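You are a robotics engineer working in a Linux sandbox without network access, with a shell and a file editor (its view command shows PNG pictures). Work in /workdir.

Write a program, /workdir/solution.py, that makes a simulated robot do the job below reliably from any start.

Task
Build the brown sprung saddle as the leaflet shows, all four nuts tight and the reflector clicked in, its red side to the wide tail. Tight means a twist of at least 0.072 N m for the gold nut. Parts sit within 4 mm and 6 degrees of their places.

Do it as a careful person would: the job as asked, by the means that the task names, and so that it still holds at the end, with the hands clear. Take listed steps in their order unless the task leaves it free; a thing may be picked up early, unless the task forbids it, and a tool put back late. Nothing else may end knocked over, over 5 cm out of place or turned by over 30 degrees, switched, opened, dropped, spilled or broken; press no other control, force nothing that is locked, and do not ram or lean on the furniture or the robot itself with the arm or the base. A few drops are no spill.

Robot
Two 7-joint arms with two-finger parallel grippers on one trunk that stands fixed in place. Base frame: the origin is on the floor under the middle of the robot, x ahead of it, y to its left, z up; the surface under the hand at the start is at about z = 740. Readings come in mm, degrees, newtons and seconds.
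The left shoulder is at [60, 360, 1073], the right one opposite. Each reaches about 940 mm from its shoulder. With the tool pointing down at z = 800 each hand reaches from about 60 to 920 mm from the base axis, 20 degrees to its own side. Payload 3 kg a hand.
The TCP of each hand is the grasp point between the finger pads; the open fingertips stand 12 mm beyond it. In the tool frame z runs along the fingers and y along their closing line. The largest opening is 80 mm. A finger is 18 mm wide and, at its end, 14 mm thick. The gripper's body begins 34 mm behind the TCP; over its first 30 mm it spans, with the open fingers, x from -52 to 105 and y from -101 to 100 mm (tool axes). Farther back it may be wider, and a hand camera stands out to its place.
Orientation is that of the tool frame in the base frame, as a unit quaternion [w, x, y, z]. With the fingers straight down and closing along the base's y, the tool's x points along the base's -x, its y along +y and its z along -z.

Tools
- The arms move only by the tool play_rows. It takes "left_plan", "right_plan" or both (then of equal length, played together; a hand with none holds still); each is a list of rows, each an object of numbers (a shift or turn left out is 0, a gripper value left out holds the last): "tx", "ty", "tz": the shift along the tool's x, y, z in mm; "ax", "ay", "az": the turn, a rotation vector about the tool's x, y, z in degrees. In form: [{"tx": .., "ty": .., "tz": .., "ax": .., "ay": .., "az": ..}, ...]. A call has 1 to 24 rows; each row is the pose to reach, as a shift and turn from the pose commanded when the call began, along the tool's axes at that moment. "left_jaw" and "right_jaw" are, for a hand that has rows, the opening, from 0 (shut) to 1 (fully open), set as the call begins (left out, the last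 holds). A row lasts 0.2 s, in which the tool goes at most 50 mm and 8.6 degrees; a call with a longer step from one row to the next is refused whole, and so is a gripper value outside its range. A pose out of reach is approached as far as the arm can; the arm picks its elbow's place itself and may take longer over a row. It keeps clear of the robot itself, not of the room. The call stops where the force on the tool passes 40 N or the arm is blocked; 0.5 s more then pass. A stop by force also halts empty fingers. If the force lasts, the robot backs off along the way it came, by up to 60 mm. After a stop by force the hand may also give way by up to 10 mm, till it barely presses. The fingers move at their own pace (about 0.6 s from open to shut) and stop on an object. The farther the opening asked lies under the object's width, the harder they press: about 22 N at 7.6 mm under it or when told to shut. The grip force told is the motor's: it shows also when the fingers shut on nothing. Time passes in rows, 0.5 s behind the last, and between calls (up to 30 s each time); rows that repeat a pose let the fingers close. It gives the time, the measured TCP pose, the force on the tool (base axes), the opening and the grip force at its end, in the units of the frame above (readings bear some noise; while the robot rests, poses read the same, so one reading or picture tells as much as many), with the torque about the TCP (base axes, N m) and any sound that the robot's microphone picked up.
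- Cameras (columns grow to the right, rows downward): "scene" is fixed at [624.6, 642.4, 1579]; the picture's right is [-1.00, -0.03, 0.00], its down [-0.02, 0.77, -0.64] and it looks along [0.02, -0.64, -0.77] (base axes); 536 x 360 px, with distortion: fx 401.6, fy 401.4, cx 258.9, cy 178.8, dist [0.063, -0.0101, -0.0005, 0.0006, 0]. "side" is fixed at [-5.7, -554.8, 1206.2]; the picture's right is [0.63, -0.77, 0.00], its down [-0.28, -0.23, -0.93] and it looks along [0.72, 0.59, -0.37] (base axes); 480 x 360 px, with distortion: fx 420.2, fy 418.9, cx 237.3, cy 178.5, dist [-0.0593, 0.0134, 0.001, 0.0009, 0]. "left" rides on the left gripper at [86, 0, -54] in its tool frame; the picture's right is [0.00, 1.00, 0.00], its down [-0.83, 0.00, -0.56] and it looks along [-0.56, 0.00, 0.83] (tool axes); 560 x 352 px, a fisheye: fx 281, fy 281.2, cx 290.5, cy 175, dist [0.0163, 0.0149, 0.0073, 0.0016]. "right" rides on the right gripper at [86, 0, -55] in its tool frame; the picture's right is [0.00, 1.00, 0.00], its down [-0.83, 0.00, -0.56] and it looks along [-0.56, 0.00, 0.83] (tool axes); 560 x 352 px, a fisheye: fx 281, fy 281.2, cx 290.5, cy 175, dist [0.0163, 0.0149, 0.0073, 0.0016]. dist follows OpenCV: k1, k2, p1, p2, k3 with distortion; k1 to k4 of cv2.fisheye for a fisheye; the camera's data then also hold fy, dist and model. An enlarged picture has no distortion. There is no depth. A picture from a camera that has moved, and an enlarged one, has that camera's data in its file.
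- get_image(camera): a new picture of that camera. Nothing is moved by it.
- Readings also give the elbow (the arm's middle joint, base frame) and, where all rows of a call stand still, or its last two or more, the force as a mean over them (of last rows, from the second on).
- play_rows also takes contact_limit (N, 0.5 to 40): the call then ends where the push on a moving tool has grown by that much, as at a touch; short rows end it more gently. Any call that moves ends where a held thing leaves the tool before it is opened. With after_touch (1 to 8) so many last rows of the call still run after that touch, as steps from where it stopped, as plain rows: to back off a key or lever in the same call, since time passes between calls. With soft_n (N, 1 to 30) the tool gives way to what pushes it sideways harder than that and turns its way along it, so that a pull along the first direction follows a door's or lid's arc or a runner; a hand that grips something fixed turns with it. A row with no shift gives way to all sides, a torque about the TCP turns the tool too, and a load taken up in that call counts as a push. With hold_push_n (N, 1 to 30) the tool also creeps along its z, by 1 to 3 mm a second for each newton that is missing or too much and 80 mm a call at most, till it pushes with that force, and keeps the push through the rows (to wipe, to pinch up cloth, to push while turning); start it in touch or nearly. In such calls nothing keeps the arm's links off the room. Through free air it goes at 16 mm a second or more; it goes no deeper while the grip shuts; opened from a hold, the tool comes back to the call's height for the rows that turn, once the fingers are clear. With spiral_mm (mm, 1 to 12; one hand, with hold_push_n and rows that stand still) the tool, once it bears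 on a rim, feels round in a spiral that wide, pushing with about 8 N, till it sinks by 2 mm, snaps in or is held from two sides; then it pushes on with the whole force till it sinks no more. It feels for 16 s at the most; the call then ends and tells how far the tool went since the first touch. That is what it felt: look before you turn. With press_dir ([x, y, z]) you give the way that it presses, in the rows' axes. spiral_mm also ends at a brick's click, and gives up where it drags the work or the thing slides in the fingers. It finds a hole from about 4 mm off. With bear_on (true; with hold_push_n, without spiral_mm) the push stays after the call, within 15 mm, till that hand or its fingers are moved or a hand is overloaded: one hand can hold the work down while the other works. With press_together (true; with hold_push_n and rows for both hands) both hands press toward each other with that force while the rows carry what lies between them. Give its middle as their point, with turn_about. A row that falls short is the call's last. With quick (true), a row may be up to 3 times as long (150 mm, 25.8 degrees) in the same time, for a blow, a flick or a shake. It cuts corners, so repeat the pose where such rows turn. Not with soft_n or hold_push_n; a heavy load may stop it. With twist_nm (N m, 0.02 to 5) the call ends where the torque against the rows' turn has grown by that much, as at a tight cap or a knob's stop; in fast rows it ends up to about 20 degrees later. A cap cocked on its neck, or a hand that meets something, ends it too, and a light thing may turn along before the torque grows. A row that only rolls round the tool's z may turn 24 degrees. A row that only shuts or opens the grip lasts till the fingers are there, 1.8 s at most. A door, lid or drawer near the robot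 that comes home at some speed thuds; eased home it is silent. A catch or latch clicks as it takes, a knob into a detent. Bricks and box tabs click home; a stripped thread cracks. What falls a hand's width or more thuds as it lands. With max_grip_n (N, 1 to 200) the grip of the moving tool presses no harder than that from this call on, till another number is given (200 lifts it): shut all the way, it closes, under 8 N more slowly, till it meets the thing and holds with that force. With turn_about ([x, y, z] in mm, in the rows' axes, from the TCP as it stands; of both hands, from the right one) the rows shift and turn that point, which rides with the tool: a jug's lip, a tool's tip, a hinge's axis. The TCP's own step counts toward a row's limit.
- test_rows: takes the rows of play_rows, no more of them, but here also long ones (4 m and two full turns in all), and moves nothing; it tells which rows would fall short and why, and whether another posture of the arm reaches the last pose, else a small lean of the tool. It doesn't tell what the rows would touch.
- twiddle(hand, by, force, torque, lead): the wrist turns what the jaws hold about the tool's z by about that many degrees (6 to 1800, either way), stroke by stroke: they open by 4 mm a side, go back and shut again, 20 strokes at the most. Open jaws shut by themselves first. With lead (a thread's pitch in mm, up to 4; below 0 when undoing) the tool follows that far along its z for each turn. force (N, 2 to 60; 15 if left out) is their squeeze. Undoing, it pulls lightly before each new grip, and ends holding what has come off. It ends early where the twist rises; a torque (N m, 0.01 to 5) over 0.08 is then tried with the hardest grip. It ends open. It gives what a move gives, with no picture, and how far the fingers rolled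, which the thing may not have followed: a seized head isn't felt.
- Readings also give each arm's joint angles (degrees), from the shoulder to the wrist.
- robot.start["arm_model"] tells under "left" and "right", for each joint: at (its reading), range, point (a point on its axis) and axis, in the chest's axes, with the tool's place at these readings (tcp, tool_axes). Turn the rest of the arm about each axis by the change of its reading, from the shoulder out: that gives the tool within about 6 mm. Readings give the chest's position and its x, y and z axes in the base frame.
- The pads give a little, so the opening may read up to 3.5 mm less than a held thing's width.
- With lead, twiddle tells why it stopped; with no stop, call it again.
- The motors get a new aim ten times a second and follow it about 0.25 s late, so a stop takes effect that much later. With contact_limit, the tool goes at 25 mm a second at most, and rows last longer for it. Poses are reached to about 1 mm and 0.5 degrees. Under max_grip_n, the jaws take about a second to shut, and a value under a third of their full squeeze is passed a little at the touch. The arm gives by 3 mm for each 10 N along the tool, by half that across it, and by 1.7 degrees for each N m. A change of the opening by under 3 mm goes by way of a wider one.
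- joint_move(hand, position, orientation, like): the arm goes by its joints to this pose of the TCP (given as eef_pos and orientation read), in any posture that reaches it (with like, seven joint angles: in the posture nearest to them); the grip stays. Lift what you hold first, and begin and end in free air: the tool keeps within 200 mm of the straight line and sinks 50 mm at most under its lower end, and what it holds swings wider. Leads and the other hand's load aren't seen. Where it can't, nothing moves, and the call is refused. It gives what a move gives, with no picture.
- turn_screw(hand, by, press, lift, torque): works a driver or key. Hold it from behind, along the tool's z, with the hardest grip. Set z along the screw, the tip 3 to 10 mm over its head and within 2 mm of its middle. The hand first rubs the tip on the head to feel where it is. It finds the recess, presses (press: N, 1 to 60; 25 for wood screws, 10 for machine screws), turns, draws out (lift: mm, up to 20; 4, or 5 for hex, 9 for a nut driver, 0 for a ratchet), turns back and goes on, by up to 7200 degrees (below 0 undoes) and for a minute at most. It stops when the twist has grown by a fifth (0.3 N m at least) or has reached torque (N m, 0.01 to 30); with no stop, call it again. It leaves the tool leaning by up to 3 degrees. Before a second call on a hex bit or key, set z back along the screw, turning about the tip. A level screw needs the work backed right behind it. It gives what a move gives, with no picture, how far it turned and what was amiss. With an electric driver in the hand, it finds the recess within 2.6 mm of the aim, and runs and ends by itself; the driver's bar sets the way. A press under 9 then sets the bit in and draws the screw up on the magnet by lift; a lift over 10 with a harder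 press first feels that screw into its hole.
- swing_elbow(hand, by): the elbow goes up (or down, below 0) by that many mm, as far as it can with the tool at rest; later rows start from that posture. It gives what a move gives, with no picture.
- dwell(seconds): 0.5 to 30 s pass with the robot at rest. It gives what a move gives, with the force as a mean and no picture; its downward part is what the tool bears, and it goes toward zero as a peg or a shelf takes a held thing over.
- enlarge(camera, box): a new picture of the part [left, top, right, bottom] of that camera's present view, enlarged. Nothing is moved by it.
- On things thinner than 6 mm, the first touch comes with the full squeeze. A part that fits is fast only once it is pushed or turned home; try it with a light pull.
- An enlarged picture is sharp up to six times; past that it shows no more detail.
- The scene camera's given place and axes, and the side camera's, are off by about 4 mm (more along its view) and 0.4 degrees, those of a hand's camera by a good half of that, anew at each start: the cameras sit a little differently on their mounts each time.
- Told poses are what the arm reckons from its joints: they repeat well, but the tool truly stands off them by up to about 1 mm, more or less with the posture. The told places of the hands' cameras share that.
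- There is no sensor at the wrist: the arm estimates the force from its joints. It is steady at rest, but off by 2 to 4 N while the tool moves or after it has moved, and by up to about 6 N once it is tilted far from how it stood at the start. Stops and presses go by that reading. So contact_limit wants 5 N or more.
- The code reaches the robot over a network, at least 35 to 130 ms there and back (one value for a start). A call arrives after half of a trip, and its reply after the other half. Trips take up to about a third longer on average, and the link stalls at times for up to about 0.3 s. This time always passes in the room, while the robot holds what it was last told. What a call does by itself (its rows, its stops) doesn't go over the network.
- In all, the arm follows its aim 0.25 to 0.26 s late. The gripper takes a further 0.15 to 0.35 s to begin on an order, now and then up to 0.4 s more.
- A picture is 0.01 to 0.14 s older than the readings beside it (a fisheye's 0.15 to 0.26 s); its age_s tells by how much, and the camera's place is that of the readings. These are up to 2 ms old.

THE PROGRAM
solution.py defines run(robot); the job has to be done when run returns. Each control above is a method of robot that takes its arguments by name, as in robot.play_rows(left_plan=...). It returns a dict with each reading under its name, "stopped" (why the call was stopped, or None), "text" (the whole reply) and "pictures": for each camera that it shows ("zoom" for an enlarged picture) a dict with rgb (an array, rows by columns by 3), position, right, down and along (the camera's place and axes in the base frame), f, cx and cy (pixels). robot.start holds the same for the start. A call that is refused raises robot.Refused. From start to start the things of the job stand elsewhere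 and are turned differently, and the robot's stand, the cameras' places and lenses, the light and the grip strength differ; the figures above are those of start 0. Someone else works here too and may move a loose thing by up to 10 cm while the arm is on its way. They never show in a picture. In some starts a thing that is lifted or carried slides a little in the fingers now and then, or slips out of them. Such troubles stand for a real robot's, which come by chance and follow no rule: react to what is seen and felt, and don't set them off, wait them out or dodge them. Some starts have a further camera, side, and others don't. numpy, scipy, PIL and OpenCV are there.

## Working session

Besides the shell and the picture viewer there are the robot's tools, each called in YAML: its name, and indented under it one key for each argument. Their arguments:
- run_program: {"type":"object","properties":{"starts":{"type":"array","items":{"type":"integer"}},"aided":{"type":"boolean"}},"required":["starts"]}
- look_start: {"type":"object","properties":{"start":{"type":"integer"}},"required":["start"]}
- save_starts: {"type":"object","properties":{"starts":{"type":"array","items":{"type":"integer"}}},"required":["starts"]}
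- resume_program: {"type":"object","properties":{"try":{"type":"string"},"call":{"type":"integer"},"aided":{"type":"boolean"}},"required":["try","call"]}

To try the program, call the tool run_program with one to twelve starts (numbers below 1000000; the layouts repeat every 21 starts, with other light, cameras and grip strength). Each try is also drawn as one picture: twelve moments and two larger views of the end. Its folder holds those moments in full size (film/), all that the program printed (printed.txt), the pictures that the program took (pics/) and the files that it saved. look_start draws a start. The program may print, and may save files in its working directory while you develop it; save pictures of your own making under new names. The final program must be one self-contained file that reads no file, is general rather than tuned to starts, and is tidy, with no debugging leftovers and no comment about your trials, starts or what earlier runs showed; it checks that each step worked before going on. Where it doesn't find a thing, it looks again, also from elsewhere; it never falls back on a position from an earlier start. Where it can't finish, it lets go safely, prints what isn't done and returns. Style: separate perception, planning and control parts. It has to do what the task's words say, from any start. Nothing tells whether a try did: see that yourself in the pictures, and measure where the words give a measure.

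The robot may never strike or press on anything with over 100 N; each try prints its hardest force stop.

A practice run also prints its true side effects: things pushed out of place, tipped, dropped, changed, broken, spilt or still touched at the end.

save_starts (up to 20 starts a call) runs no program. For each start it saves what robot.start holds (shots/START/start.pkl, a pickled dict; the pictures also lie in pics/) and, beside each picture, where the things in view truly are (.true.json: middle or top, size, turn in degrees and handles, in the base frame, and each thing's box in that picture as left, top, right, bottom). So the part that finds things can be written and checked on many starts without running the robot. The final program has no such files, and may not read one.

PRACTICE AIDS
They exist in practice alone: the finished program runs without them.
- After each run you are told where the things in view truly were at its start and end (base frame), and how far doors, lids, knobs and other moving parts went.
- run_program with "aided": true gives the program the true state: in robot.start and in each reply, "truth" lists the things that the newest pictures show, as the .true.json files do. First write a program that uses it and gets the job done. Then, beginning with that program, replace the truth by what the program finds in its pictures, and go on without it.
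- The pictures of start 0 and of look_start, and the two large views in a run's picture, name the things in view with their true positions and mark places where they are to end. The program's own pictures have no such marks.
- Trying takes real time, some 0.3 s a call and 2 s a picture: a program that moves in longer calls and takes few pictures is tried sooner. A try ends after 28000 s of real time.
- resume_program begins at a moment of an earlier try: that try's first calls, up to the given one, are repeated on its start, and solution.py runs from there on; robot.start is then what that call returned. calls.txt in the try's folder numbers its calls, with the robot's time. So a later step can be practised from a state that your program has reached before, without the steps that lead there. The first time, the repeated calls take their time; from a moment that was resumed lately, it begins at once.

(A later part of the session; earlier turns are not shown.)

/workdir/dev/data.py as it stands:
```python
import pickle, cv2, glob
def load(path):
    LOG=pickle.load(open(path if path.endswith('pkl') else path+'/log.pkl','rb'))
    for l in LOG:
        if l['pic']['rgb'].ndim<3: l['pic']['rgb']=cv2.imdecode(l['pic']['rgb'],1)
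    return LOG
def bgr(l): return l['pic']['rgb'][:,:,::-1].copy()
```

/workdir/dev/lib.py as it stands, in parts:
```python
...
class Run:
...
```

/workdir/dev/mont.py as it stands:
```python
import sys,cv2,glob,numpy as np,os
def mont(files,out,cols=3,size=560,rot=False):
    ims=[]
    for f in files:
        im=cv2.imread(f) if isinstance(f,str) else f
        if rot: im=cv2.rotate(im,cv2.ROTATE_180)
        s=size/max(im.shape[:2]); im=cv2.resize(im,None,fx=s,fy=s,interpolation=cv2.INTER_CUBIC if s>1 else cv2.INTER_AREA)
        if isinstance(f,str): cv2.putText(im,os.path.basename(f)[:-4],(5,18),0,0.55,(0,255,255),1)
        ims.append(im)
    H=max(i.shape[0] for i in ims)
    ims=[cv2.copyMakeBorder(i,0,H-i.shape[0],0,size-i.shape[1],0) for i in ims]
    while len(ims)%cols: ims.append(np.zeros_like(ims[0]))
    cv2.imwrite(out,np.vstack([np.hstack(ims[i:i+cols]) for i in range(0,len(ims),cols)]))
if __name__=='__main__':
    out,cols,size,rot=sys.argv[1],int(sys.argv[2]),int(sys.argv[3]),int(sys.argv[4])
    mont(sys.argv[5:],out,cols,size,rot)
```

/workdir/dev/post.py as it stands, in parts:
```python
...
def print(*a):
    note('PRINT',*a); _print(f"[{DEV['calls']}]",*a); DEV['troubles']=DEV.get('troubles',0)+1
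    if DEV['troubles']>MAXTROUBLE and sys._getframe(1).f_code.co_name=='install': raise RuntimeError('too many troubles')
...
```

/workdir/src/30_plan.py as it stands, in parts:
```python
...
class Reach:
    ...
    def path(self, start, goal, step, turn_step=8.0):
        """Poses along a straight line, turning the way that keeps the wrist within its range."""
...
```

View /workdir/runs/023_start21/film.png

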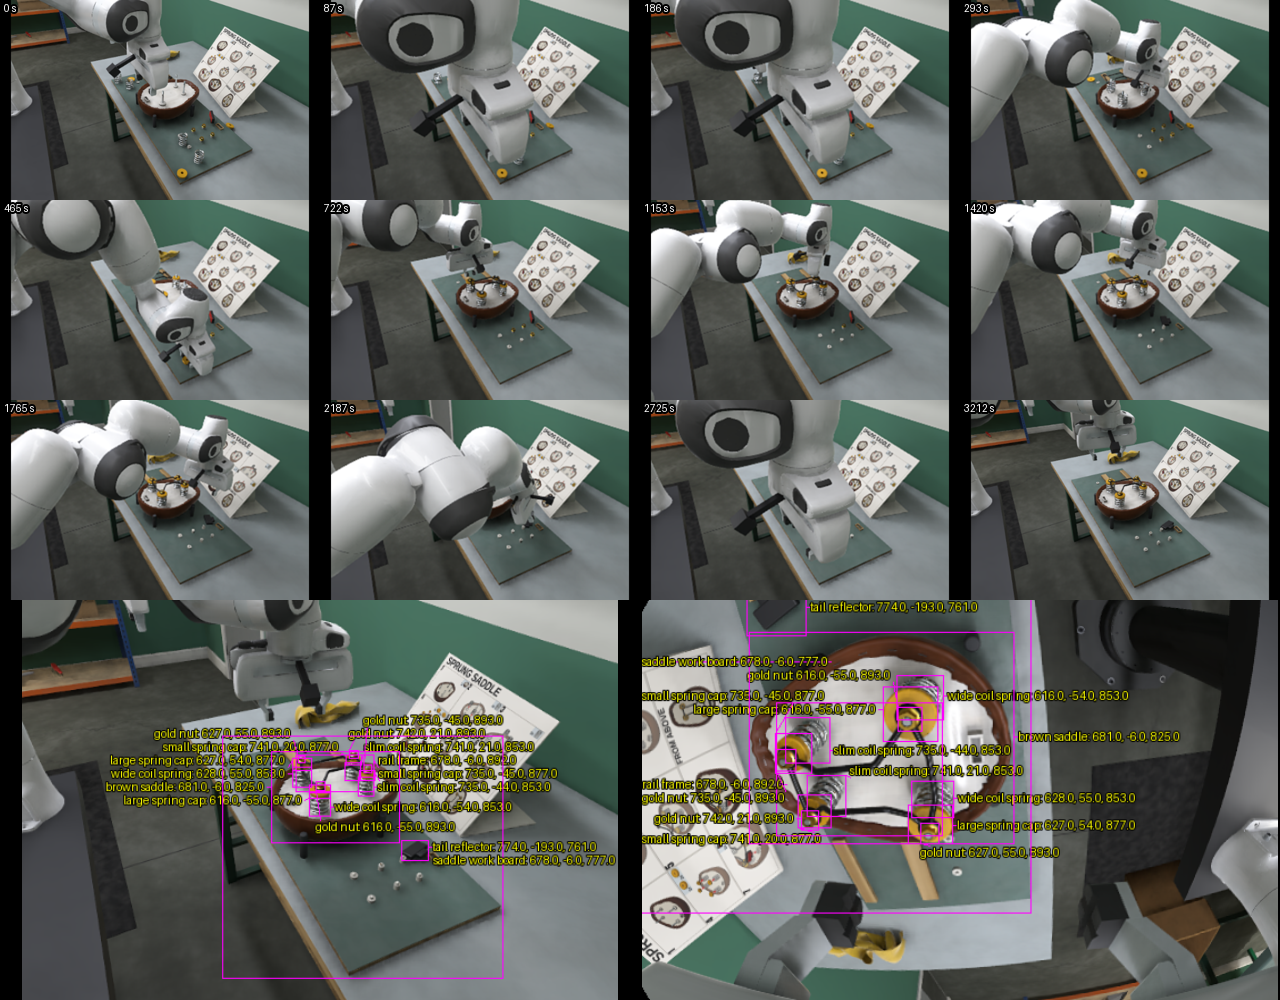

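```bash
cd /workdir; f=runs/023_start21/dev.txt; sed -n '526,552p;652,740p' $f | cut -c1-190
```

```text
[738 1364s] ========= nut [ 58. -33.  63.]
[738 1364s] #198 plan_pick/likeliest 0s [957.1 457.8 746.6] NONE
[738 1364s] #199 plan_pick/likeliest 0s [845.9 453.7 742.3] NONE
[738 1364s] #200 plan_pick/likeliest 0s [904.9 442.4 738. ] NONE
[738 1364s] #201 plan_pick/likeliest 0s [ 752.2 -188.2  766.5] cost 2.0 right lean 1 turn 95 str 635 griplean 0 skew 0 spare False
[742 1370s] #202 fit_part/refit 0s nut [ 751.5 -190.1  767.1] tilt 1 sup 0.46 err [-0.5 -0.1 -0.9] truetilt 0 dyaw 0 moved [-0.7 -1.9  0.7]
[742 1370s] #203 spot_parts/inspect 2s 
        nut [ 751.4 -190.1  767. ] tilt 3 sup 0.49 err [-0.6 -0.1 -1. ] truetilt 0 dyaw 0
[742 1370s] #204 polished/inspect 1s nut [ 751.4 -190.1  767. ] tilt 3 sup 0.49 err [-0.6 -0.1 -1. ] truetilt 0 dyaw 0 moved [0. 0. 0.]
[742 1370s] #205 plan_pick/choose 0s [ 751.4 -190.1  767. ] cost 1.7 right lean 3 turn 94 str 629 griplean 0 skew 0 spare False
[744 1376s] #206 fit_part/pick_up 0s nut [ 751.5 -188.7  767.2] tilt 2 sup 0.66 err [-0.5  1.3 -0.8] truetilt 0 dyaw 0 moved [0.  1.4 0.1]
[746 1379s]    ease True short [-1.8  3.  -2.6] F [-4.4, -0.4, 6.9] w 24.8
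[747 1380s]    jaws 15.4 grip 34.8 F [-2.5, -1.7, 6.9] off [-0.4  2.7 -2.4]
[748 1381s] PRINT nut: the fingers did not close on it as they should
[749 1383s] #207 plan_pick/likeliest 0s [957.1 457.8 746.6] NONE
[749 1383s] #208 plan_pick/likeliest 0s [845.9 453.7 742.3] NONE
[749 1383s] #209 plan_pick/likeliest 0s [904.9 442.4 738. ] NONE
[749 1383s] #210 plan_pick/likeliest 0s [ 751.4 -190.1  767. ] cost 2.2 right lean 3 turn 154 str 629 griplean 0 skew 0 spare False
[753 1387s] #211 fit_part/refit 0s nut [ 751.  -190.4  767.8] tilt 3 sup 0.49 err [-1.  -1.4 -0.2] truetilt 0 dyaw -1 moved [-0.4 -0.3  0.8]
[753 1387s] #212 spot_parts/inspect 2s 
        nut [ 751.  -190.4  767.8] tilt 3 sup 0.49 err [-1.  -1.4 -0.2] truetilt 0 dyaw -1
[753 1387s] #213 polished/inspect 1s nut [ 751.  -190.4  767.9] tilt 2 sup 0.49 err [-1.  -1.4 -0.1] truetilt 0 dyaw -1 moved [ 0. -0.  0.]
[753 1387s] #214 plan_pick/choose 0s [ 751.  -190.4  767.9] cost 1.8 right lean 2 turn 149 str 632 griplean 0 skew 0 spare False
[755 1393s] #215 fit_part/pick_up 0s nut [ 750.9 -189.4  767.9] tilt 2 sup 0.68 err [-1.1 -0.4 -0.1] truetilt 0 dyaw -1 moved [-0.1  1.1  0.1]
[757 1396s]    ease True short [0.5 0.8 0.3] F [1.1, 0.4, -0.3] w 24.8
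[758 1397s]    jaws 12.2 grip 34.5 F [0.4, -0.2, 0.1] off [0.5 0.8 0.4]
[763 1404s] #216 fit_held/line_up 1s moved [ 0.8 -0.1 -0.1] axis [-0.   1.6  0. ] nut [734.9 -12.2 920.5] tilt 2 sup 0.73 err [ 0.9 -0.2  0.5] truetilt 2 dyaw 0
[926 1655s] ========= reflector [-108.    0.   20.]
[926 1655s] #232 plan_pick/likeliest 2s [960.8 441.3 758.7] cost 17.8 left lean 39 turn 15 str 700 griplean 40 skew 0 spare True
[926 1655s] #233 plan_pick/likeliest 2s [911.6 429.  767.7] cost 14.8 left lean 27 turn 5 str 699 griplean 20 skew 0 spare True
[926 1655s] #234 plan_pick/likeliest 3s [875.1 435.1 765.3] cost 9.8 left lean 16 turn -142 str 687 griplean 0 skew 23 spare False
[926 1655s] #235 plan_pick/likeliest 1s [562.2 -52.1 767.3] NONE
[926 1655s] #236 plan_pick/likeliest 0s [ 801.7 -201.1  767.3] cost 4.8 right lean 6 turn 7 str 686 griplean 10 skew 0 spare False
[926 1655s] #237 plan_pick/likeliest 3s [835.4 443.9 758.6] cost 12.0 left lean 8 turn -62 str 697 griplean 0 skew 31 spare False
[926 1655s] #238 plan_pick/likeliest 0s [ 806.1 -172.4  771.8] cost 4.8 right lean 5 turn 154 str 698 griplean 0 skew 0 spare False
[926 1655s] #239 plan_pick/likeliest 2s [716.2 199.8 761.1] NONE
[926 1655s] #240 plan_pick/likeliest 2s [734.7  99.3 770.2] NONE
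[931 1680s] #241 fit_part/refit 0s reflector [873.5 435.5 765. ] tilt 21 sup 0.12 err [ 87.5 596.5   8. ] truetilt 90 dyaw -92 moved [-1.5  0.4 -0.3]
[931 1680s] #242 spot_parts/inspect 6s 
[931 1680s] #243 plan_pick/likeliest 2s [960.8 441.3 758.7] cost 16.4 left lean 39 turn 15 str 700 griplean 40 skew 0 spare True
[931 1680s] #244 plan_pick/likeliest 2s [911.6 429.  767.7] cost 12.4 left lean 27 turn 5 str 702 griplean 20 skew 0 spare True
[931 1680s] #245 plan_pick/likeliest 1s [562.2 -52.1 767.3] NONE
[931 1680s] #246 plan_pick/likeliest 2s [ 801.7 -201.1  767.3] cost 10.4 right lean 7 turn 22 str 647 griplean 0 skew 16 spare False
[931 1680s] #247 plan_pick/likeliest 1s [835.4 443.9 758.6] cost 9.5 left lean 6 turn -2 str 691 griplean 10 skew 0 spare True
[931 1680s] #248 plan_pick/likeliest 2s [ 806.1 -172.4  771.8] cost 11.3 right lean 3 turn 132 str 676 griplean 0 skew 23 spare False
[931 1680s] #249 plan_pick/likeliest 2s [716.2 199.8 761.1] NONE
[931 1680s] #250 plan_pick/likeliest 2s [734.7  99.3 770.2] NONE
[935 1705s] #251 fit_part/refit 0s reflector [836.  446.5 758.8] tilt 10 sup 0.07 err [ 50.  607.5   1.8] truetilt 90 dyaw -65 moved [0.6 2.6 0.2]
[935 1705s] #252 spot_parts/inspect 4s 
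[935 1705s] #253 plan_pick/likeliest 0s [960.8 441.3 758.7] NONE
[935 1705s] #254 plan_pick/likeliest 3s [911.6 429.  767.7] cost 12.1 left lean 36 turn 4 str 686 griplean 30 skew 0 spare True
[935 1705s] #255 plan_pick/likeliest 1s [562.2 -52.1 767.3] NONE
[935 1705s] #256 plan_pick/likeliest 2s [ 801.7 -201.1  767.3] cost 10.4 right lean 7 turn 22 str 647 griplean 0 skew 16 spare False
[935 1705s] #257 plan_pick/likeliest 2s [ 806.1 -172.4  771.8] cost 11.3 right lean 3 turn 132 str 676 griplean 0 skew 23 spare False
[935 1705s] #258 plan_pick/likeliest 2s [716.2 199.8 761.1] NONE
[935 1705s] #259 plan_pick/likeliest 2s [734.7  99.3 770.2] NONE
[940 1731s] #260 fit_part/refit 0s reflector [ 807.2 -173.   772. ] tilt 5 sup 0.01 err [ 21.2 -12.   15. ] truetilt 90 dyaw -1 moved [ 1.1 -0.6  0.2]
[940 1731s] #261 spot_parts/inspect 3s 
        reflector [ 784.5 -162.3  756.5] tilt 93 sup 0.51 err [-1.5 -1.3 -0.5] truetilt 90 dyaw -136
[940 1731s] #262 polished/inspect 1s reflector [ 784.5 -162.3  756.5] tilt 93 sup 0.51 err [-1.5 -1.3 -0.5] truetilt 90 dyaw -139 moved [-0. -0.  0.]
[940 1731s] #263 plan_pick/choose 0s [ 784.5 -162.3  756.5] NONE
[940 1731s] #264 plan_drag/drag 1s right lean 23 turn 122 str 590 open 0 hooked False slopes [ -8.5 -21.1] by [30.  0.  0.] cost 14.0
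[944 1746s]    ease True short [-0.4  0.1  0.5] F [-1.5, 0.4, 0.7] w 0.0
[946 1750s] #265 plan_pick/likeliest 0s [960.8 441.3 758.7] NONE
[946 1750s] #266 plan_pick/likeliest 2s [911.6 429.  767.7] cost 13.3 left lean 36 turn 4 str 686 griplean 30 skew 0 spare True
[946 1750s] #267 plan_pick/likeliest 1s [562.2 -52.1 767.3] NONE
[946 1750s] #268 plan_pick/likeliest 0s [ 801.7 -201.1  767.3] cost 4.5 right lean 6 turn 7 str 686 griplean 10 skew 0 spare False
[946 1750s] #269 plan_pick/likeliest 2s [716.2 199.8 761.1] NONE
[946 1750s] #270 plan_pick/likeliest 2s [734.7  99.3 770.2] NONE
[946 1750s] #271 plan_pick/likeliest 2s [ 808.1 -162.4  756.5] NONE
[950 1766s] #272 fit_part/refit 0s reflector [ 804.5 -162.9  756.2] tilt 91 sup 0.65 err [-0.5 -0.9 -0.8] truetilt 90 dyaw -169 moved [-3.6 -0.5 -0.3]
[950 1766s] #273 spot_parts/inspect 11s 
        reflector [ 804.5 -162.9  756.2] tilt 91 sup 0.65 err [-0.5 -0.9 -0.8] truetilt 90 dyaw -169
[950 1766s] #274 polished/inspect 1s reflector [ 804.5 -162.8  756.2] tilt 91 sup 0.65 err [-0.5 -0.8 -0.8] truetilt 90 dyaw 178 moved [ 0.  0. -0.]
[950 1766s] #275 plan_pick/choose 3s [ 804.5 -162.8  756.2] NONE
[950 1766s] #276 plan_drag/drag 1s right lean 3 turn -17 str 641 open 0 hooked False slopes [-2.5 -1. ] by [26. 15.  0.] cost 6.7
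[953 1787s]    ease True short [0.3 0.  0.6] F [-0.1, -0.6, 2.2] w 0.0
[955 1791s] #277 plan_pick/likeliest 0s [960.8 441.3 758.7] NONE
[955 1791s] #278 plan_pick/likeliest 3s [911.6 429.  767.7] cost 13.3 left lean 36 turn 4 str 686 griplean 30 skew 0 spare True
[955 1791s] #279 plan_pick/likeliest 1s [562.2 -52.1 767.3] NONE
[955 1791s] #280 plan_pick/likeliest 0s [ 801.7 -201.1  767.3] cost 4.9 right lean 6 turn 7 str 686 griplean 10 skew 0 spare False
[955 1791s] #281 plan_pick/likeliest 2s [716.2 199.8 761.1] NONE
[955 1791s] #282 plan_pick/likeliest 2s [734.7  99.3 770.2] NONE
[955 1791s] #283 plan_pick/likeliest 0s [ 825.3 -151.   756.2] NONE
[959 1805s] #284 fit_part/refit 0s reflector [ 822.8 -150.6  754.7] tilt 86 sup 0.21 err [10.8 -3.6 -2.3] truetilt 90 dyaw 28 moved [-2.6  0.4 -1.5]
[959 1805s] #285 spot_parts/inspect 7s 
        reflector [ 811.1 -146.9  755.8] tilt 91 sup 0.54 err [-0.9  0.1 -1.2] truetilt 90 dyaw 103
[959 1805s] #286 polished/inspect 1s reflector [ 811.1 -146.9  755.8] tilt 91 sup 0.54 err [-0.9  0.1 -1.2] truetilt 90 dyaw 103 moved [-0.   0.   0.1]
[959 1805s] #287 plan_pick/choose 2s [ 811.1 -146.9  755.8] NONE
[959 1805s] #288 plan_drag/drag 0s NONE
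[959 1805s] #289 plan_pick/likeliest 2s [960.8 441.3 758.7] cost 17.8 left lean 39 turn 15 str 700 griplean 40 skew 0 spare True
[959 1805s] #290 plan_pick/likeliest 2s [911.6 429.  767.7] cost 13.3 left lean 36 turn 4 str 686 griplean 30 skew 0 spare True
[959 1805s] #291 plan_pick/likeliest 1s [562.2 -52.1 767.3] NONE
[959 1805s] #292 plan_pick/likeliest 0s [ 801.7 -201.1  767.3] cost 7.3 right lean 9 turn 7 str 656 griplean 0 skew 0 spare False
[959 1805s] #293 plan_pick/likeliest 2s [716.2 199.8 761.1] NONE
[959 1805s] #294 plan_pick/likeliest 2s [734.7  99.3 770.2] NONE
[963 1829s] #295 fit_part/refit 0s reflector [ 802.4 -203.   765.8] tilt 11 sup 0.07 err [ -9.6 -56.    8.8] truetilt 90 dyaw -165 moved [ 0.7 -1.9 -1.5]
[963 1829s] #296 spot_parts/inspect 3s 
        reflector [ 810.9 -147.5  756.1] tilt 92 sup 0.56 err [-1.1 -0.5 -0.9] truetilt 90 dyaw 140
[963 1829s] #297 plan_pick/likeliest 2s [960.8 441.3 758.7] cost 17.8 left lean 39 turn 15 str 700 griplean 40 skew 0 spare True
[963 1829s] #298 plan_pick/likeliest 2s [911.6 429.  767.7] cost 13.3 left lean 36 turn 4 str 686 griplean 30 skew 0 spare True
[963 1829s] #299 plan_pick/likeliest 1s [562.2 -52.1 767.3] NONE
[963 1829s] #300 plan_pick/likeliest 2s [716.2 199.8 761.1] NONE
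[963 1829s] #301 plan_pick/likeliest 3s [734.7  99.3 770.2] NONE
[963 1829s] #302 plan_pick/likeliest 2s [ 810.9 -147.5  756.1] NONE
[967 1847s] #303 fit_part/refit 0s reflector [ 810.7 -148.   756.7] tilt 91 sup 0.58 err [-1.3 -1.  -0.3] truetilt 90 dyaw 140 moved [-0.2 -0.5  0.7]
[967 1847s] #304 spot_parts/inspect 2s 
        reflector [ 810.7 -148.   756.7] tilt 91 sup 0.58 err [-1.3 -1.  -0.3] truetilt 90 dyaw 140
[967 1847s] #305 polished/inspect 1s reflector [ 810.7 -148.   756.8] tilt 91 sup 0.58 err [-1.3 -1.  -0.2] truetilt 90 dyaw 137 moved [-0.  -0.   0.1]
[967 1847s] #306 plan_pick/choose 2s [ 810.7 -148.   756.8] NONE
[967 1847s] #307 plan_drag/drag 1s right lean 23 turn 117 str 679 open 0 hooked False slopes [-10.5 -20.7] by [-15. -26.   0.] cost 6.0
[971 1862s]    ease True short [ 0.1 -0.   0.1] F [-2.6, -0.2, -1.2] w 0.0
[973 1866s] #308 plan_pick/likeliest 0s [960.8 441.3 758.7] NONE
[973 1866s] #309 plan_pick/likeliest 3s [911.6 429.  767.7] cost 13.3 left lean 36 turn 4 str 686 griplean 30 skew 0 spare True
[973 1866s] #310 plan_pick/likeliest 1s [562.2 -52.1 767.3] NONE
[973 1866s] #311 plan_pick/likeliest 2s [716.2 199.8 761.1] NONE
```

```bash
cd /workdir; cat > /tmp/t.py <<'E'
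import sys; sys.path.insert(0,'dev')
from lib import *
R=Run('023_start21')
last={}
for k in range(len(R.log)):
    e=R.log[k]
    for t in e['truth']:
        if t['name'] in('tail reflector','brown saddle','saddle work board'):
            v=(tuple(np.round(np.array(t['centre'])/3)),round(t['yaw']/3),round(t['tilt']/5))
            if last.get(t['name'])!=v: print(k,e['call'],t['name'],t['centre'],t['yaw'],t['tilt']); last[t['name']]=v
for m in R.moves:
    if 743<=m[0]<=749 and m[1]=='play_rows': print(m[0],m[2],{k:v for k,v in m[3].items() if k.startswith('right')})
E
python3 /tmp/t.py; cat dev/lib.py | head -40; cat dev/show.py
```

```text
0 4 tail reflector [808.0, -170.0, 772.0] -119.0 0
2 6 brown saddle [690.0, 0.0, 825.0] -90.0 0
2 6 saddle work board [690.0, 0.0, 777.0] -90.0 0
124 312 brown saddle [688.0, 1.0, 825.0] -91.0 0
140 418 brown saddle [687.0, 1.0, 825.0] -92.0 0
195 719 brown saddle [689.0, 0.0, 825.0] -92.0 0
206 744 tail reflector [807.0, -169.0, 772.0] -117.0 4
211 753 tail reflector [786.0, -161.0, 757.0] -114.0 90
225 848 brown saddle [692.0, 0.0, 825.0] -94.0 0
272 950 tail reflector [805.0, -162.0, 757.0] -114.0 90
284 959 tail reflector [812.0, -147.0, 757.0] -107.0 90
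314 977 tail reflector [798.0, -169.0, 757.0] -111.0 90
368 1054 tail reflector [784.0, -175.0, 757.0] -128.0 90
368 1054 brown saddle [691.0, -1.0, 825.0] -95.0 0
377 1063 saddle work board [688.0, 0.0, 777.0] -90.0 0
384 1073 tail reflector [797.0, -154.0, 757.0] -126.0 90
414 1121 tail reflector [799.0, -172.0, 757.0] -133.0 90
422 1130 tail reflector [813.0, -159.0, 757.0] -132.0 90
430 1139 tail reflector [826.0, -138.0, 757.0] -131.0 90
439 1149 tail reflector [818.0, -152.0, 757.0] -131.0 90
448 1158 tail reflector [784.0, -171.0, 757.0] -140.0 90
455 1167 tail reflector [770.0, -151.0, 757.0] -143.0 90
493 1233 tail reflector [794.0, -151.0, 757.0] -142.0 90
502 1242 tail reflector [774.0, -193.0, 761.0] -165.0 100
502 1242 brown saddle [681.0, -6.0, 825.0] -96.0 0
502 1242 saddle work board [678.0, -6.0, 777.0] -92.0 0
743 {'right_plan': ({'tx': 1.631, 'ty': 48.431, 'tz': 74.091, 'ax': -0.816, 'ay': -2.785, 'az': -34.276}, 8), 'right_jaw': 1.0} {'right_eef_pos': [755.0, -192.4, 803.2], 'right_orientation': [-0.022, 0.73, -0.683, -0.011], 'right_contact_force': [1.2, -5.0, 10.6], 'right_mean force': [0.11, -5.08, 10.82], 'right_torque': [-0.27, -0.15, -0.08], 'right_gripper_width': 79.4, 'right_grip_force': 0.0, 'right_joint angles': [5.1, 49.2, 9.8, 86.1, -6.9, 44.1, -77.4], 'right_elbow': [350.0, -320.0, 1218.0], "right joints allow a turn about the tool's z of": [220.0, -150.0]}
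745 {'right_plan': ({'tx': -3.681, 'ty': 2.416, 'tz': 0.133, 'ax': -1.084, 'ay': -0.119, 'az': -0.304}, 1), 'right_jaw': 0.3125} {'right_eef_pos': [750.6, -186.3, 797.2], 'right_orientation': [-0.012, 0.734, -0.678, -0.028], 'right_contact_force': [-0.1, 1.1, -0.5], 'right_torque': [-0.3, 0.17, 0.15], 'right_gripper_width': 25.2, 'right_grip_force': 0.1, 'right_joint angles': [5.1, 50.3, 10.4, 84.7, -6.4, 46.3, -78.2], 'right_elbow': [351.9, -318.8, 1213.0], "right joints allow a turn about the tool's z of": [220.0, -150.0]}
746 {'right_plan': ({'tx': 1.288, 'ty': -0.036, 'tz': 26.035, 'ax': -0.0, 'ay': 0.0, 'az': 0.0}, 6), 'contact_limit': 12} {'right_eef_pos': [750.2, -185.9, 774.8], 'right_orientation': [-0.015, 0.734, -0.678, -0.025], 'right_contact_force': [-4.4, -0.4, 6.9], 'right_torque': [-0.04, -0.03, 0.21], 'right_gripper_width': 24.8, 'right_grip_force': 0.0, 'right_joint angles': [5.3, 52.6, 10.2, 84.2, -6.8, 44.1, -78.0], 'right_elbow': [358.0, -317.7, 1200.0], "right joints allow a turn about the tool's z of": [220.0, -150.0]}
747 {'right_plan': ({'tx': 0.0, 'ty': 0.0, 'tz': 0.0, 'ax': 0.0, 'ay': 0.0, 'az': 0.0}, 1), 'right_jaw': 0.0} {'right_eef_pos': [751.6, -186.2, 775.0], 'right_orientation': [-0.011, 0.734, -0.679, -0.025], 'right_contact_force': [-2.5, -1.7, 6.9], 'right_mean force': [-3.16, -1.5, 7.11], 'right_torque': [0.03, -0.09, 0.22], 'right_gripper_width': 15.4, 'right_grip_force': 34.8, 'right_joint angles': [5.5, 52.9, 10.0, 83.5, -6.9, 44.8, -77.9], 'right_elbow': [358.2, -317.0, 1199.1], "right joints allow a turn about the tool's z of": [220.0, -150.0]}
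748 {'right_plan': ({'tx': 0.0, 'ty': 0.0, 'tz': 0.0, 'ax': 0.0, 'ay': 0.0, 'az': 0.0}, 1), 'right_jaw': 0.3125} {'right_eef_pos': [751.6, -186.1, 775.2], 'right_orientation': [-0.012, 0.734, -0.679, -0.025], 'right_contact_force': [-0.5, -1.0, 0.0], 'right_mean force': [-0.93, -1.32, 0.4], 'right_torque': [0.05, 0.11, 0.2], 'right_gripper_width': 25.2, 'right_grip_force': 0.1, 'right_joint angles': [5.5, 52.8, 10.1, 83.6, -6.9, 44.7, -77.9], 'right_elbow': [358.2, -317.0, 1199.1], "right joints allow a turn about the tool's z of": [220.0, -150.0]}
749 {'right_plan': ({'tx': -0.957, 'ty': 0.026, 'tz': -19.341, 'ax': 0.0, 'ay': 0.0, 'az': 0.0}, 6)} {'right_eef_pos': [750.6, -185.6, 790.4], 'right_orientation': [-0.011, 0.734, -0.679, -0.025], 'right_contact_force': [0.6, 0.5, -1.1], 'right_torque': [-0.17, 0.15, 0.04], 'right_gripper_width': 25.2, 'right_grip_force': 0.0, 'right_joint angles': [5.3, 51.0, 10.3, 84.5, -6.8, 45.7, -77.8], 'right_elbow': [354.0, -318.0, 1209.1], "right joints allow a turn about the tool's z of": [220.0, -150.0]}
import glob,sys,os
sys.path.insert(0,os.path.dirname(__file__))
for _f in sorted(glob.glob('/workdir/src/*.py')): exec(compile(open(_f).read(),_f,'exec'))
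from mont import mont
from data import load
np.set_printoptions(precision=2,suppress=True,linewidth=170)
def told(pic): return pose(pic['position'],np.c_[pic['right'],pic['down'],pic['along']])
def overlay(view,items,screens=(),scale=1):
    im=cv2.resize(view.rgb[:,:,::-1],None,fx=scale,fy=scale,interpolation=cv2.INTER_CUBIC)
    for shape,at in items:
        P,_,_,K=shape.contour(carry(inverse(at),view.eye))
        if not len(P): continue
        P=carry(at,P); s=view.sees(P,screens)
        for (u,v),k in zip((view.pixels(P[s])+.5)*scale-.5,K[s]):
            cv2.circle(im,(int(u*16),int(v*16)),14,[(0,255,0),(255,0,255),(0,255,255),(255,255,0),(0,0,255),(0,0,255)][k],-1,cv2.LINE_AA,4)
    return im
NAMES={'wide coil spring':WIDE_SPRING,'slim coil spring':SLIM_SPRING,'large spring cap':LARGE_CAP,'small spring cap':SMALL_CAP,'rail frame':RAIL,'gold nut':NUT,'tail reflector':REFLECTOR}
def judge(p,T,c=np.zeros(3)):
    at=p.at[:3,3]+(p.at[:3,:3]@[-2.5,0,6] if p.kind is RAIL else 0)
    T=[t for t in T if t['name'] in NAMES]
    t=min(T,key=lambda t:np.linalg.norm(at-t['centre'])); e=at-t['centre']; tilt=angle(p.at[:3,2],UP)
    if p.kind.look==SHINY: tilt=min(tilt,180-tilt)
    ok='FALSE' if np.linalg.norm(e)>15 else 'KIND' if NAMES[t['name']] is not p.kind else 'POSE' if np.linalg.norm(e)>3.5 or abs(tilt-(min(t['tilt'],180-t['tilt']) if p.kind.look==SHINY else t['tilt']))>8 else 'ok'
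    y=''
    if p.kind in (RAIL,REFLECTOR,NUT) and ok!='FALSE' and tilt<45:
        y=wrapped(heading(p.at[:3,0])-t['yaw']-90,60 if p.kind is NUT else 360); ok=ok if abs(y)<8 else 'YAW'; y=f'dyaw {y:.1f}'
    return ok,t,f"{ok:5s} {p.kind.name:11s} sup {p.support:.2f} sc {getattr(p,'score',0):.2f} at {(p.at[:3,3]-c).round()} "+('' if ok=='FALSE' else f"err {e.round(1)} tilt {tilt:.0f}/{t['tilt']} {y}")
import pickle
exec(open('/workdir/dev/frozen.py').read())
class Run:
    def __init__(s,d):
        d=f'/workdir/runs/{d}' if os.path.isdir(f'/workdir/runs/{d}') else glob.glob(f'/workdir/runs/{d}*')[0]
        vars(s).update(pickle.load(open(d+'/log.pkl','rb')))
    def __getitem__(s,k): return thaw(s.log[k],s.pics)
import sys; sys.path.insert(0,'dev')
from lib import *
R=Run(sys.argv[1]); ims=[]
for k in map(int,sys.argv[2:]):
    e=R[k]; f=e['f']
    if f=='fit_saddle':
        sc,V=e['args'][:2]
        for v in V: ims.append(overlay(v,[(STUDS_SHAPE,e['out'].at)],sc.screens()))
    elif f=='fit_held':
        for v in e['args'][1]: ims.append(overlay(v,[(e['out'].kind.shape,e['out'].at)]))
    elif f in('fit_part','fit_placed'):
        for v in e['args'][2]: ims.append(overlay(v,[(e['out'].kind.shape,e['out'].at)],e['args'][3]))
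    elif f=='polished':
        for v in e['args'][1]: ims.append(overlay(v,[(e['out'].kind.shape,e['out'].at)],e['args'][2]))
    elif f=='spot_parts':
        for v in e['args'][1]: ims.append(overlay(v,[(p.kind.shape,p.at) for p in e['out']]))
n=len(ims); cols=min(n,4) if n>4 else min(n,2) if n==4 else n
mont(ims,'/tmp/a.png',cols,int(os.environ.get('SZ',480 if n>4 else 640)))
```

```bash
cd /workdir; cat > dev/span.sh <<'E'
#!/bin/bash
# span.sh RUN from to
awk -v a=$2 -v b=$3 '/^\[/{split($0,x,/[][ ]/); n=x[2]} n>=a && n<=b' runs/$1/dev.txt | grep -v "plan_pick/likeliest" | cut -c1-${W:-200}
E
chmod +x dev/span.sh; dev/span.sh 023_start12 44 112
```

```text
[48 109s] #18 fit_part/refit 0s wide spring [577.2 358.2 758.4] tilt 12 sup 0.43 err [  5.2   4.2 -16.6] truetilt 0 moved [-2.5 -0.6  1.9]
[48 109s] #19 spot_parts/inspect 3s 
        wide spring [572.3 354.5 773.2] tilt 1 sup 0.64 err [ 0.3  0.5 -1.8] truetilt 0
        wide spring [577.2 358.2 758.4] tilt 12 sup 0.43 err [  5.2   4.2 -16.6] truetilt 0
[48 109s] #20 polished/inspect 1s wide spring [572.3 354.5 773.2] tilt 1 sup 0.64 err [ 0.3  0.5 -1.8] truetilt 0 moved [-0.  0.  0.]
[48 109s] #21 polished/inspect 1s wide spring [573.9 354.8 771.7] tilt 7 sup 0.57 err [ 1.9  0.8 -3.3] truetilt 0 moved [-3.3 -3.4 13.3]
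[48 109s] #22 plan_pick/choose 0s [573.9 354.8 771.7] cost 0.1 left lean 7 turn 0 str 409 griplean 0 skew 0 spare False
[50 118s] #23 fit_part/pick_up 0s wide spring [574.4 354.8 771.7] tilt 7 sup 0.50 err [ 2.4  0.8 -3.3] truetilt 0 moved [0.6 0.  0. ]
[52 121s]    ease True short [ 0.2 -0.1  0. ] F [1.5, -0.3, 0.9] w 55.1
[53 123s]    jaws 42.2 grip 34.2 F [1.2, -0.4, -0.1] off [0.1 0.  0.1]
[58 131s] #24 fit_held/line_up 1s moved [-2.8  0.  -0.1] axis [0.  0.2 0. ] wide spring [532.7 -80.3 954.7] tilt 0 sup 0.48 err [ 5.7  0.7 -3.3] truetilt 7
[58 131s] #25 fit_saddle/line_up 2s moved [ 0.8  1.1 -0.5] 0.1 sup 0.49 n 497 err [ 0.5  0.4 -0.6] yaw 0.0/0.0
[60 141s]     reply ["stopped in row 21 (left hand): the force on the tool changed by as much as was asked; the commanded pose now lies on the row's line, as far along as t"]  {'contact_limit': 12}
[60 141s]    ease False short [ 0.4 -0.7  9.4] F [-0.6, -1.0, 0.9] w 42.2
[61 142s]     reply ["stopped in row 2 (left hand): the force on the tool changed by as much as was asked; the commanded pose now lies on the row's line, as far along as th"]  {'contact_limit': 12}
[61 142s]    ease False short [ 0.4 -0.7  9.3] F [0.3, -0.9, 1.6] w 42.2
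[62 145s]    ease True short [ 0.5  0.3 -0.2] F [0.9, 0.6, -1.6] w 42.2
[66 149s] #26 fit_held/line_up 2s moved [-0.5  0.1  0. ] axis [0.1 1.5 0. ] wide spring [531.2 -29.5 954. ] tilt 2 sup 0.48 err [ 6.2  0.5 -4. ] truetilt 7
[66 149s] #27 fit_saddle/line_up 2s moved [0.2 0.2 0.1] 0.0 sup 0.49 n 492 err [ 0.7  0.6 -0.5] yaw 0.1/0.0
[68 159s]     reply ["stopped in row 21 (left hand): the force on the tool changed by as much as was asked; the commanded pose now lies on the row's line, as far along as t"]  {'contact_limit': 12}
[68 159s]    ease False short [ 0.7 -0.4  9. ] F [0.8, -1.2, 0.9] w 42.2
[69 160s]     reply ["stopped in row 2 (left hand): the force on the tool changed by as much as was asked; the commanded pose now lies on the row's line, as far along as th"]  {'contact_limit': 12}
[69 160s]    ease False short [ 0.4 -0.2  9.1] F [-0.5, -1.0, 0.3] w 42.2
[70 163s]    ease True short [-0.1  0.5 -0.7] F [0.5, -1.6, -2.0] w 42.2
[74 167s] #28 fit_held/line_up 2s moved [-1.2  0.3  1.2] axis [-0.2  3.9  0. ] wide spring [531.8 -28.8 952.8] tilt 4 sup 0.48 err [ 6.8  1.2 -5.2] truetilt 5
[74 167s] #29 fit_saddle/line_up 2s moved [-0.7 -0.2  0.6] -0.0 sup 0.46 n 511 err [-0.   0.4  0.1] yaw 0.0/0.0
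[76 177s]     reply ["stopped in row 21 (left hand): the force on the tool changed by as much as was asked; the commanded pose now lies on the row's line, as far along as t"]  {'contact_limit': 12}
[76 177s]    ease False short [0.6 0.5 6.6] F [0.7, -0.6, 0.8] w 42.2
[77 178s]     reply ["stopped in row 2 (left hand): the force on the tool changed by as much as was asked; the commanded pose now lies on the row's line, as far along as th"]  {'contact_limit': 12}
[77 178s]    ease False short [ 0.3 -0.2  6.8] F [0.5, -0.7, 2.0] w 42.2
[78 182s]    ease True short [-0.1  1.3 -0.4] F [0.4, -0.7, -0.7] w 42.2
[82 186s] #30 fit_held/line_up 2s moved [ 0.1  0.2 -0. ] axis [-0.4  2.1  0. ] wide spring [530.  -28.7 934.3] tilt 2 sup 0.48 err [ 7.   1.3 -3.7] truetilt 1
[82 186s] #31 fit_saddle/line_up 3s moved [ 0.6 -0.1 -0.7] 0.0 sup 0.49 n 503 err [ 0.5  0.3 -0.6] yaw 0.1/0.0
[84 197s]     reply ["stopped in row 17 (left hand): the force on the tool changed by as much as was asked; the commanded pose now lies on the row's line, as far along as t"]  {'contact_limit': 12}
[84 197s]    ease False short [0.2 0.2 7. ] F [-0.1, 0.8, 1.4] w 42.2
[85 198s]     reply ["stopped in row 2 (left hand): the force on the tool changed by as much as was asked; the commanded pose now lies on the row's line, as far along as th"]  {'contact_limit': 12}
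[85 198s]    ease False short [0.4 0.1 7.1] F [0.5, -0.9, 1.1] w 42.2
[86 202s]    ease True short [-0.3  1.2 -0.3] F [0.3, -0.8, -2.0] w 42.2
[86 202s] PRINT wide spring: it does not go down onto its seat
[87 206s]     reply ['heard: thud', 'stopped in row 16 (left hand): the force on the tool passed its limit at 40 N (the readings are from after the stop); the commanded pose is now the me']  {}
[87 206s] PRINT wide spring: it has slipped out of the fingers
[92 213s] #33 fit_part/refit 0s wide spring [484.7 295.9 775.2] tilt 1 sup 0.57 err [0.7 0.9 0.2] truetilt 0 moved [-7.3 -2.1  0.3]
[92 213s] #34 spot_parts/inspect 15s 
        large cap [516.2 222.9 758.2] tilt 1 sup 0.67 err [0.2 0.9 0.2] truetilt 0
        large cap [414.8 159.8 748.8] tilt 15 sup 0.74 err [ 0.8  0.8 -0.2] truetilt 14
        wide spring [484.7 295.8 769.7] tilt 2 sup 0.60 err [ 0.7  0.8 -5.3] truetilt 0
[92 213s] #35 polished/inspect 1s large cap [516.2 222.9 758.2] tilt 1 sup 0.67 err [0.2 0.9 0.2] truetilt 0 moved [0. 0. 0.]
[92 213s] #36 polished/inspect 1s wide spring [483.3 295.6 780.2] tilt 1 sup 0.62 err [-0.7  0.6  5.2] truetilt 0 moved [-1.3 -0.2 10.6]
[92 213s] #37 plan_pick/choose 0s [483.3 295.6 780.2] cost 0.0 left lean 1 turn -3 str 345 griplean 0 skew 0 spare False
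[94 232s] #38 fit_part/pick_up 0s wide spring [483.7 295.5 780.3] tilt 1 sup 0.55 err [-0.3  0.5  5.3] truetilt 0 moved [ 0.4 -0.1  0. ]
[96 236s]    ease True short [0.  0.1 0.3] F [0.7, -0.8, 1.5] w 54.7
[97 237s]    jaws 42.2 grip 33.9 F [-0.9, 0.6, 1.1] off [-0.1  0.2  0.5]
[102 245s] #39 fit_held/line_up 1s moved [-1.1  0.   7.1] axis [0.3 1.1 0. ] wide spring [532.1 -79.5 947. ] tilt 1 sup 0.66 err [ 1.1  0.5 -2. ] truetilt 1
[102 245s] #40 fit_saddle/line_up 2s moved [-0.1  0.   0.4] -0.0 sup 0.50 n 497 err [ 0.5  0.4 -0.3] yaw 0.0/0.0
[106 252s] #41 fit_held/line_up 1s moved [-0.  0. -0.] axis [ 0.  -0.1 -0. ] wide spring [530.2 -30.1 954.4] tilt 0 sup 0.67 err [ 1.2 -0.1 -1.6] truetilt 0
[106 252s] #42 fit_saddle/line_up 2s moved [-0.   0.1 -0.1] 0.0 sup 0.52 n 515 err [ 0.4  0.5 -0.4] yaw 0.1/0.0
[108 261s]    ease True short [ 1.  -0.3  1.2] F [-0.2, 0.8, 4.9] w 42.2
[112 266s] #43 fit_part/confirm 0s wide spring [530.8 -54.2 850.7] tilt 0 sup 0.68 err [ 1.8  0.8 -2.3] truetilt 0 moved [-0.8  0.7 -1.9]
[112 266s] ========= slim spring [58. 33. 23.]
```

```bash
cd /workdir; dev/span.sh 023_start13 208 230; echo; dev/span.sh 023_start26 208 230; echo; dev/span.sh 023_start17 255 290
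```

```text
[208 423s] #91 fit_part/confirm 0s rail frame [639.9  50.3 885.9] tilt 1 sup 0.60 err [-0.6  0.3 -0.2] truetilt 0 dyaw -0 moved [-0.1 -0.1  1.2]
[208 423s] ========= nut [-60.  55.  63.]
[213 433s] #97 fit_part/refit 0s nut [ 651.  -138.3  768.1] tilt 1 sup 0.62 err [1.  1.7 0.1] truetilt 0 dyaw 0 moved [-0.1  0.1 -2. ]
[213 433s] #98 spot_parts/inspect 1s 
        nut [ 703.  -138.4  768.3] tilt 1 sup 0.46 err [1.  1.6 0.3] truetilt 0 dyaw -30
        nut [ 702.2 -193.1  768.8] tilt 0 sup 0.77 err [0.2 1.9 0.8] truetilt 0 dyaw 0
        nut [ 651.1 -138.3  768.1] tilt 1 sup 0.62 err [1.1 1.7 0.1] truetilt 0 dyaw 1
[213 433s] #99 polished/inspect 1s nut [ 651.1 -138.3  768. ] tilt 1 sup 0.62 err [1.1 1.7 0. ] truetilt 0 dyaw 1 moved [ 0. -0. -0.]
[213 433s] #100 plan_pick/choose 0s [ 651.1 -138.3  768. ] cost 1.4 right lean 1 turn 61 str 552 griplean 0 skew 0 spare False
[215 439s] #101 fit_part/pick_up 0s nut [ 650.5 -137.5  768.2] tilt 0 sup 0.67 err [0.5 2.5 0.2] truetilt 0 dyaw 0 moved [-0.6  0.8  0.1]
[217 442s]    ease True short [ 0.7 -0.3  0.6] F [0.6, 0.3, 1.8] w 25.5
[218 443s]    jaws 15.3 grip 28.9 F [0.0, 0.2, 2.0] off [ 0.6 -0.2 -0.4]
[219 444s] PRINT nut: the fingers did not close on it as they should
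[224 450s] #107 fit_part/refit 0s nut [ 702.7 -192.6  768.5] tilt 0 sup 0.66 err [0.7 2.4 0.5] truetilt 0 dyaw 0 moved [ 0.5  0.5 -0.3]
[224 450s] #108 spot_parts/inspect 3s 
        nut [ 702.8 -137.4  768.7] tilt 1 sup 0.71 err [0.8 2.6 0.7] truetilt 0 dyaw 0
        nut [ 702.7 -192.6  768.5] tilt 0 sup 0.66 err [0.7 2.4 0.5] truetilt 0 dyaw 0
[224 450s] #109 polished/inspect 1s nut [ 702.7 -192.6  768.5] tilt 0 sup 0.66 err [0.7 2.4 0.5] truetilt 0 dyaw 0 moved [-0. -0. -0.]
[224 450s] #110 plan_pick/choose 0s [ 702.7 -192.6  768.5] cost 1.0 right lean 0 turn 51 str 583 griplean 0 skew 0 spare False
[226 456s] #111 fit_part/pick_up 0s nut [ 702.6 -193.3  768.6] tilt 0 sup 0.71 err [0.6 1.7 0.6] truetilt 0 dyaw 0 moved [-0.1 -0.7  0.1]
[228 459s]    ease True short [0.6 0.4 0.1] F [0.9, 0.3, 1.6] w 24.6
[229 461s]    jaws 12.3 grip 28.5 F [0.7, 0.2, 1.5] off [0.7 0.4 0.1]

[208 420s] #91 fit_part/confirm 0s rail frame [540.2  49.  886.2] tilt 1 sup 0.63 err [-0.4  0.   0.1] truetilt 0 dyaw -0 moved [ 0.3 -0.4  0.8]
[208 420s] ========= nut [-60.  55.  63.]
[212 425s] #97 fit_part/refit 0s nut [ 550.7 -140.1  762.4] tilt 169 sup 0.35 err [ 0.7 -0.1 -5.6] truetilt 0 dyaw -12 moved [-0.1 -0.9 -5.8]
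[212 425s] #98 spot_parts/inspect 1s 
        nut [ 603.  -140.7  767.2] tilt 1 sup 0.59 err [ 1.  -0.7 -0.8] truetilt 0 dyaw -0
        nut [ 550.8 -140.7  766.9] tilt 0 sup 0.61 err [ 0.8 -0.7 -1.1] truetilt 0 dyaw -1
        nut [ 602.7 -195.5  768.1] tilt 0 sup 0.75 err [ 0.7 -0.5  0.1] truetilt 0 dyaw 0
[212 425s] #99 polished/inspect 1s nut [ 550.8 -140.7  766.9] tilt 0 sup 0.61 err [ 0.8 -0.7 -1.1] truetilt 0 dyaw -1 moved [0. 0. 0.]
[212 425s] #100 plan_pick/choose 0s [ 550.8 -140.7  766.9] cost 2.9 right lean 0 turn 59 str 459 griplean 0 skew 0 spare False
[215 435s] #101 fit_part/pick_up 0s nut [ 550.3 -138.5  767.1] tilt 0 sup 0.63 err [ 0.3  1.5 -0.9] truetilt 0 dyaw -1 moved [-0.5  2.2  0.2]
[217 438s]    ease True short [ 0.4  0.6 -0.3] F [1.1, 0.2, 2.9] w 25.3
[218 439s]    jaws 15.2 grip 28.2 F [0.9, -0.7, 2.3] off [-0.5 -0.4 -0.4]
[219 440s] PRINT nut: the fingers did not close on it as they should
[224 448s] #107 fit_part/refit 0s nut [ 601.4 -194.1  768.7] tilt 0 sup 0.70 err [-0.6  0.9  0.7] truetilt 0 dyaw -0 moved [-1.3  1.5  0.6]
[224 448s] #108 spot_parts/inspect 1s 
        nut [ 601.2 -139.2  768.8] tilt 1 sup 0.74 err [-0.8  0.8  0.8] truetilt 0 dyaw 0
        nut [ 601.4 -194.1  768.7] tilt 1 sup 0.70 err [-0.6  0.9  0.7] truetilt 0 dyaw -0
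[224 448s] #109 polished/inspect 1s nut [ 601.4 -194.1  768.7] tilt 1 sup 0.70 err [-0.6  0.9  0.7] truetilt 0 dyaw -0 moved [0. 0. 0.]
[224 448s] #110 plan_pick/choose 0s [ 601.4 -194.1  768.7] cost 1.2 right lean 1 turn 51 str 488 griplean 0 skew 0 spare False
[226 452s] #111 fit_part/pick_up 0s nut [ 601.5 -194.5  768.7] tilt 0 sup 0.73 err [-0.5  0.5  0.7] truetilt 0 dyaw -0 moved [ 0.1 -0.5  0. ]
[228 455s]    ease True short [0.2 0.6 0.3] F [0.1, -1.4, 1.5] w 25.3
[229 456s]    jaws 12.2 grip 28.1 F [0.2, -1.6, 1.3] off [0.2 0.5 0.3]

[256 584s] #113 fit_part/refit 0s nut [ 752.4 -290.7  767.5] tilt 4 sup 0.60 err [ 0.4 -0.7 -0.5] truetilt 0 dyaw -0 moved [ 0.6 -2.   1.8]
[256 584s] #114 spot_parts/inspect 1s 
        nut [ 752.4 -290.6  767.6] tilt 1 sup 0.66 err [ 0.4 -0.6 -0.4] truetilt 0 dyaw 0
        nut [ 753.  -346.2  766.5] tilt 1 sup 0.72 err [ 1.  -1.2 -1.5] truetilt 0 dyaw 1
[256 584s] #115 polished/inspect 1s nut [ 752.4 -290.6  767.6] tilt 1 sup 0.66 err [ 0.4 -0.6 -0.4] truetilt 0 dyaw 0 moved [0. 0. 0.]
[256 584s] #116 plan_pick/choose 0s [ 752.4 -290.6  767.6] cost 0.8 right lean 1 turn -26 str 617 griplean 0 skew 0 spare False
[258 588s] #117 fit_part/pick_up 0s nut [ 752.8 -290.8  767.7] tilt 1 sup 0.64 err [ 0.8 -0.8 -0.3] truetilt 0 dyaw 0 moved [ 0.3 -0.2  0.1]
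[260 591s]    ease True short [ 0.6  0.1 -0.3] F [0.1, 1.2, 1.2] w 24.7
[261 592s]    jaws 12.2 grip 40.9 F [-0.2, 0.3, 0.6] off [ 0.6  0.3 -0.4]
[263 597s]     reply ['heard: thud', 'stopped in row 13 (right hand): the held thing left the tool; the commanded pose is now the measured one']  {}
[263 597s] PRINT nut: it has slipped out of the fingers
[267 602s] #125 fit_part/refit 0s nut [ 752.6 -345.5  767.4] tilt 1 sup 0.61 err [ 0.6 -0.5 -0.6] truetilt 0 dyaw 0 moved [-0.4  0.8  0.9]
[267 602s] #126 spot_parts/inspect 1s 
        nut [ 752.6 -345.5  767.4] tilt 1 sup 0.61 err [ 0.6 -0.5 -0.6] truetilt 0 dyaw 0
[267 602s] #127 polished/inspect 1s nut [ 752.6 -345.5  767.4] tilt 1 sup 0.61 err [ 0.6 -0.5 -0.6] truetilt 0 dyaw 0 moved [0. 0. 0.]
[267 602s] #128 plan_pick/choose 0s [ 752.6 -345.5  767.4] cost 1.2 right lean 1 turn -9 str 614 griplean 0 skew 0 spare False
[269 606s] #129 fit_part/pick_up 0s nut [ 753.  -346.   767.6] tilt 0 sup 0.62 err [ 1.  -1.  -0.4] truetilt 0 dyaw 0 moved [ 0.4 -0.6  0.1]
[271 609s]    ease True short [-0.2  0.6 -0.3] F [-1.2, -0.7, 0.9] w 25.2
[272 610s]    jaws 12.5 grip 40.7 F [-1.1, -0.6, 1.0] off [-0.2  0.6 -0.4]
[274 615s]     reply ['stopped in row 12 (right hand): the held thing left the tool; the commanded pose is now the measured one']  {}
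[274 615s] PRINT nut: it has slipped out of the fingers
[278 620s] #137 fit_part/refit 0s nut [ 740.7 -314.2  757.9] tilt 0 sup 0.13 err [ -0.3 -11.2   1.9] truetilt 0 dyaw -1 moved [-2.4  2.6  2.6]
[278 620s] #138 spot_parts/inspect 15s 
        nut [ 732.2 -247.3  756.1] tilt 4 sup 0.65 err [ 0.2 -1.3  0.1] truetilt 0 dyaw 0
        nut [ 741.4 -303.8  756. ] tilt 3 sup 0.62 err [ 0.4 -0.8 -0. ] truetilt 0 dyaw -1
        nut [ 700.2 -291.   768.3] tilt 2 sup 0.54 err [ 0.2 -1.   0.3] truetilt 0 dyaw 1
        nut [ 700.5 -345.8  768.1] tilt 2 sup 0.58 err [ 0.5 -0.8  0.1] truetilt 0 dyaw -0
        reflector [ 866.6 -309.4  758.9] tilt 1 sup 0.68 err [ 0.6 -0.4 -1.1] truetilt 0 dyaw -2
[278 620s] #139 polished/inspect 1s nut [ 732.2 -247.3  756.1] tilt 4 sup 0.65 err [ 0.2 -1.3  0.1] truetilt 0 dyaw 0 moved [0. 0. 0.]
[278 620s] #140 polished/inspect 1s nut [ 741.4 -303.8  756. ] tilt 3 sup 0.62 err [ 0.4 -0.8  0. ] truetilt 0 dyaw -3 moved [-0. -0.  0.]
[278 620s] #141 polished/inspect 1s nut [ 700.2 -291.   768.3] tilt 2 sup 0.54 err [ 0.2 -1.   0.3] truetilt 0 dyaw 1 moved [0. 0. 0.]
[278 620s] #142 polished/inspect 1s nut [ 700.5 -345.8  768.1] tilt 2 sup 0.58 err [ 0.5 -0.8  0.1] truetilt 0 dyaw -0 moved [0. 0. 0.]
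[278 620s] #143 plan_pick/choose 0s [ 732.2 -247.3  756.1] cost 15.1 right lean 18 turn 113 str 631 griplean 21 skew 0 spare True
[280 642s] #144 fit_part/pick_up 0s nut [ 733.1 -247.2  756.2] tilt 3 sup 0.61 err [ 1.1 -1.2  0.2] truetilt 0 dyaw 1 moved [0.9 0.1 0.1]
[282 645s]    ease True short [0.4 0.1 0.4] F [-0.6, 0.5, 0.6] w 25.2
[283 646s]    jaws 12.0 grip 40.6 F [-0.8, 1.5, 0.8] off [0.5 0.  0.3]
[286 654s]     reply ["stopped in row 4 (right hand): the force on the tool changed by as much as was asked; the commanded pose now lies on the row's line, as far along as t"]  {'contact_limit': 12}
[286 654s]    ease False short [-0.1 -0.3  5.5] F [-1.2, 0.0, 2.8] w 12.0
[287 655s]    ease True short [0.3 0.1 5.2] F [-5.0, -2.4, 11.7] w 12.0
```

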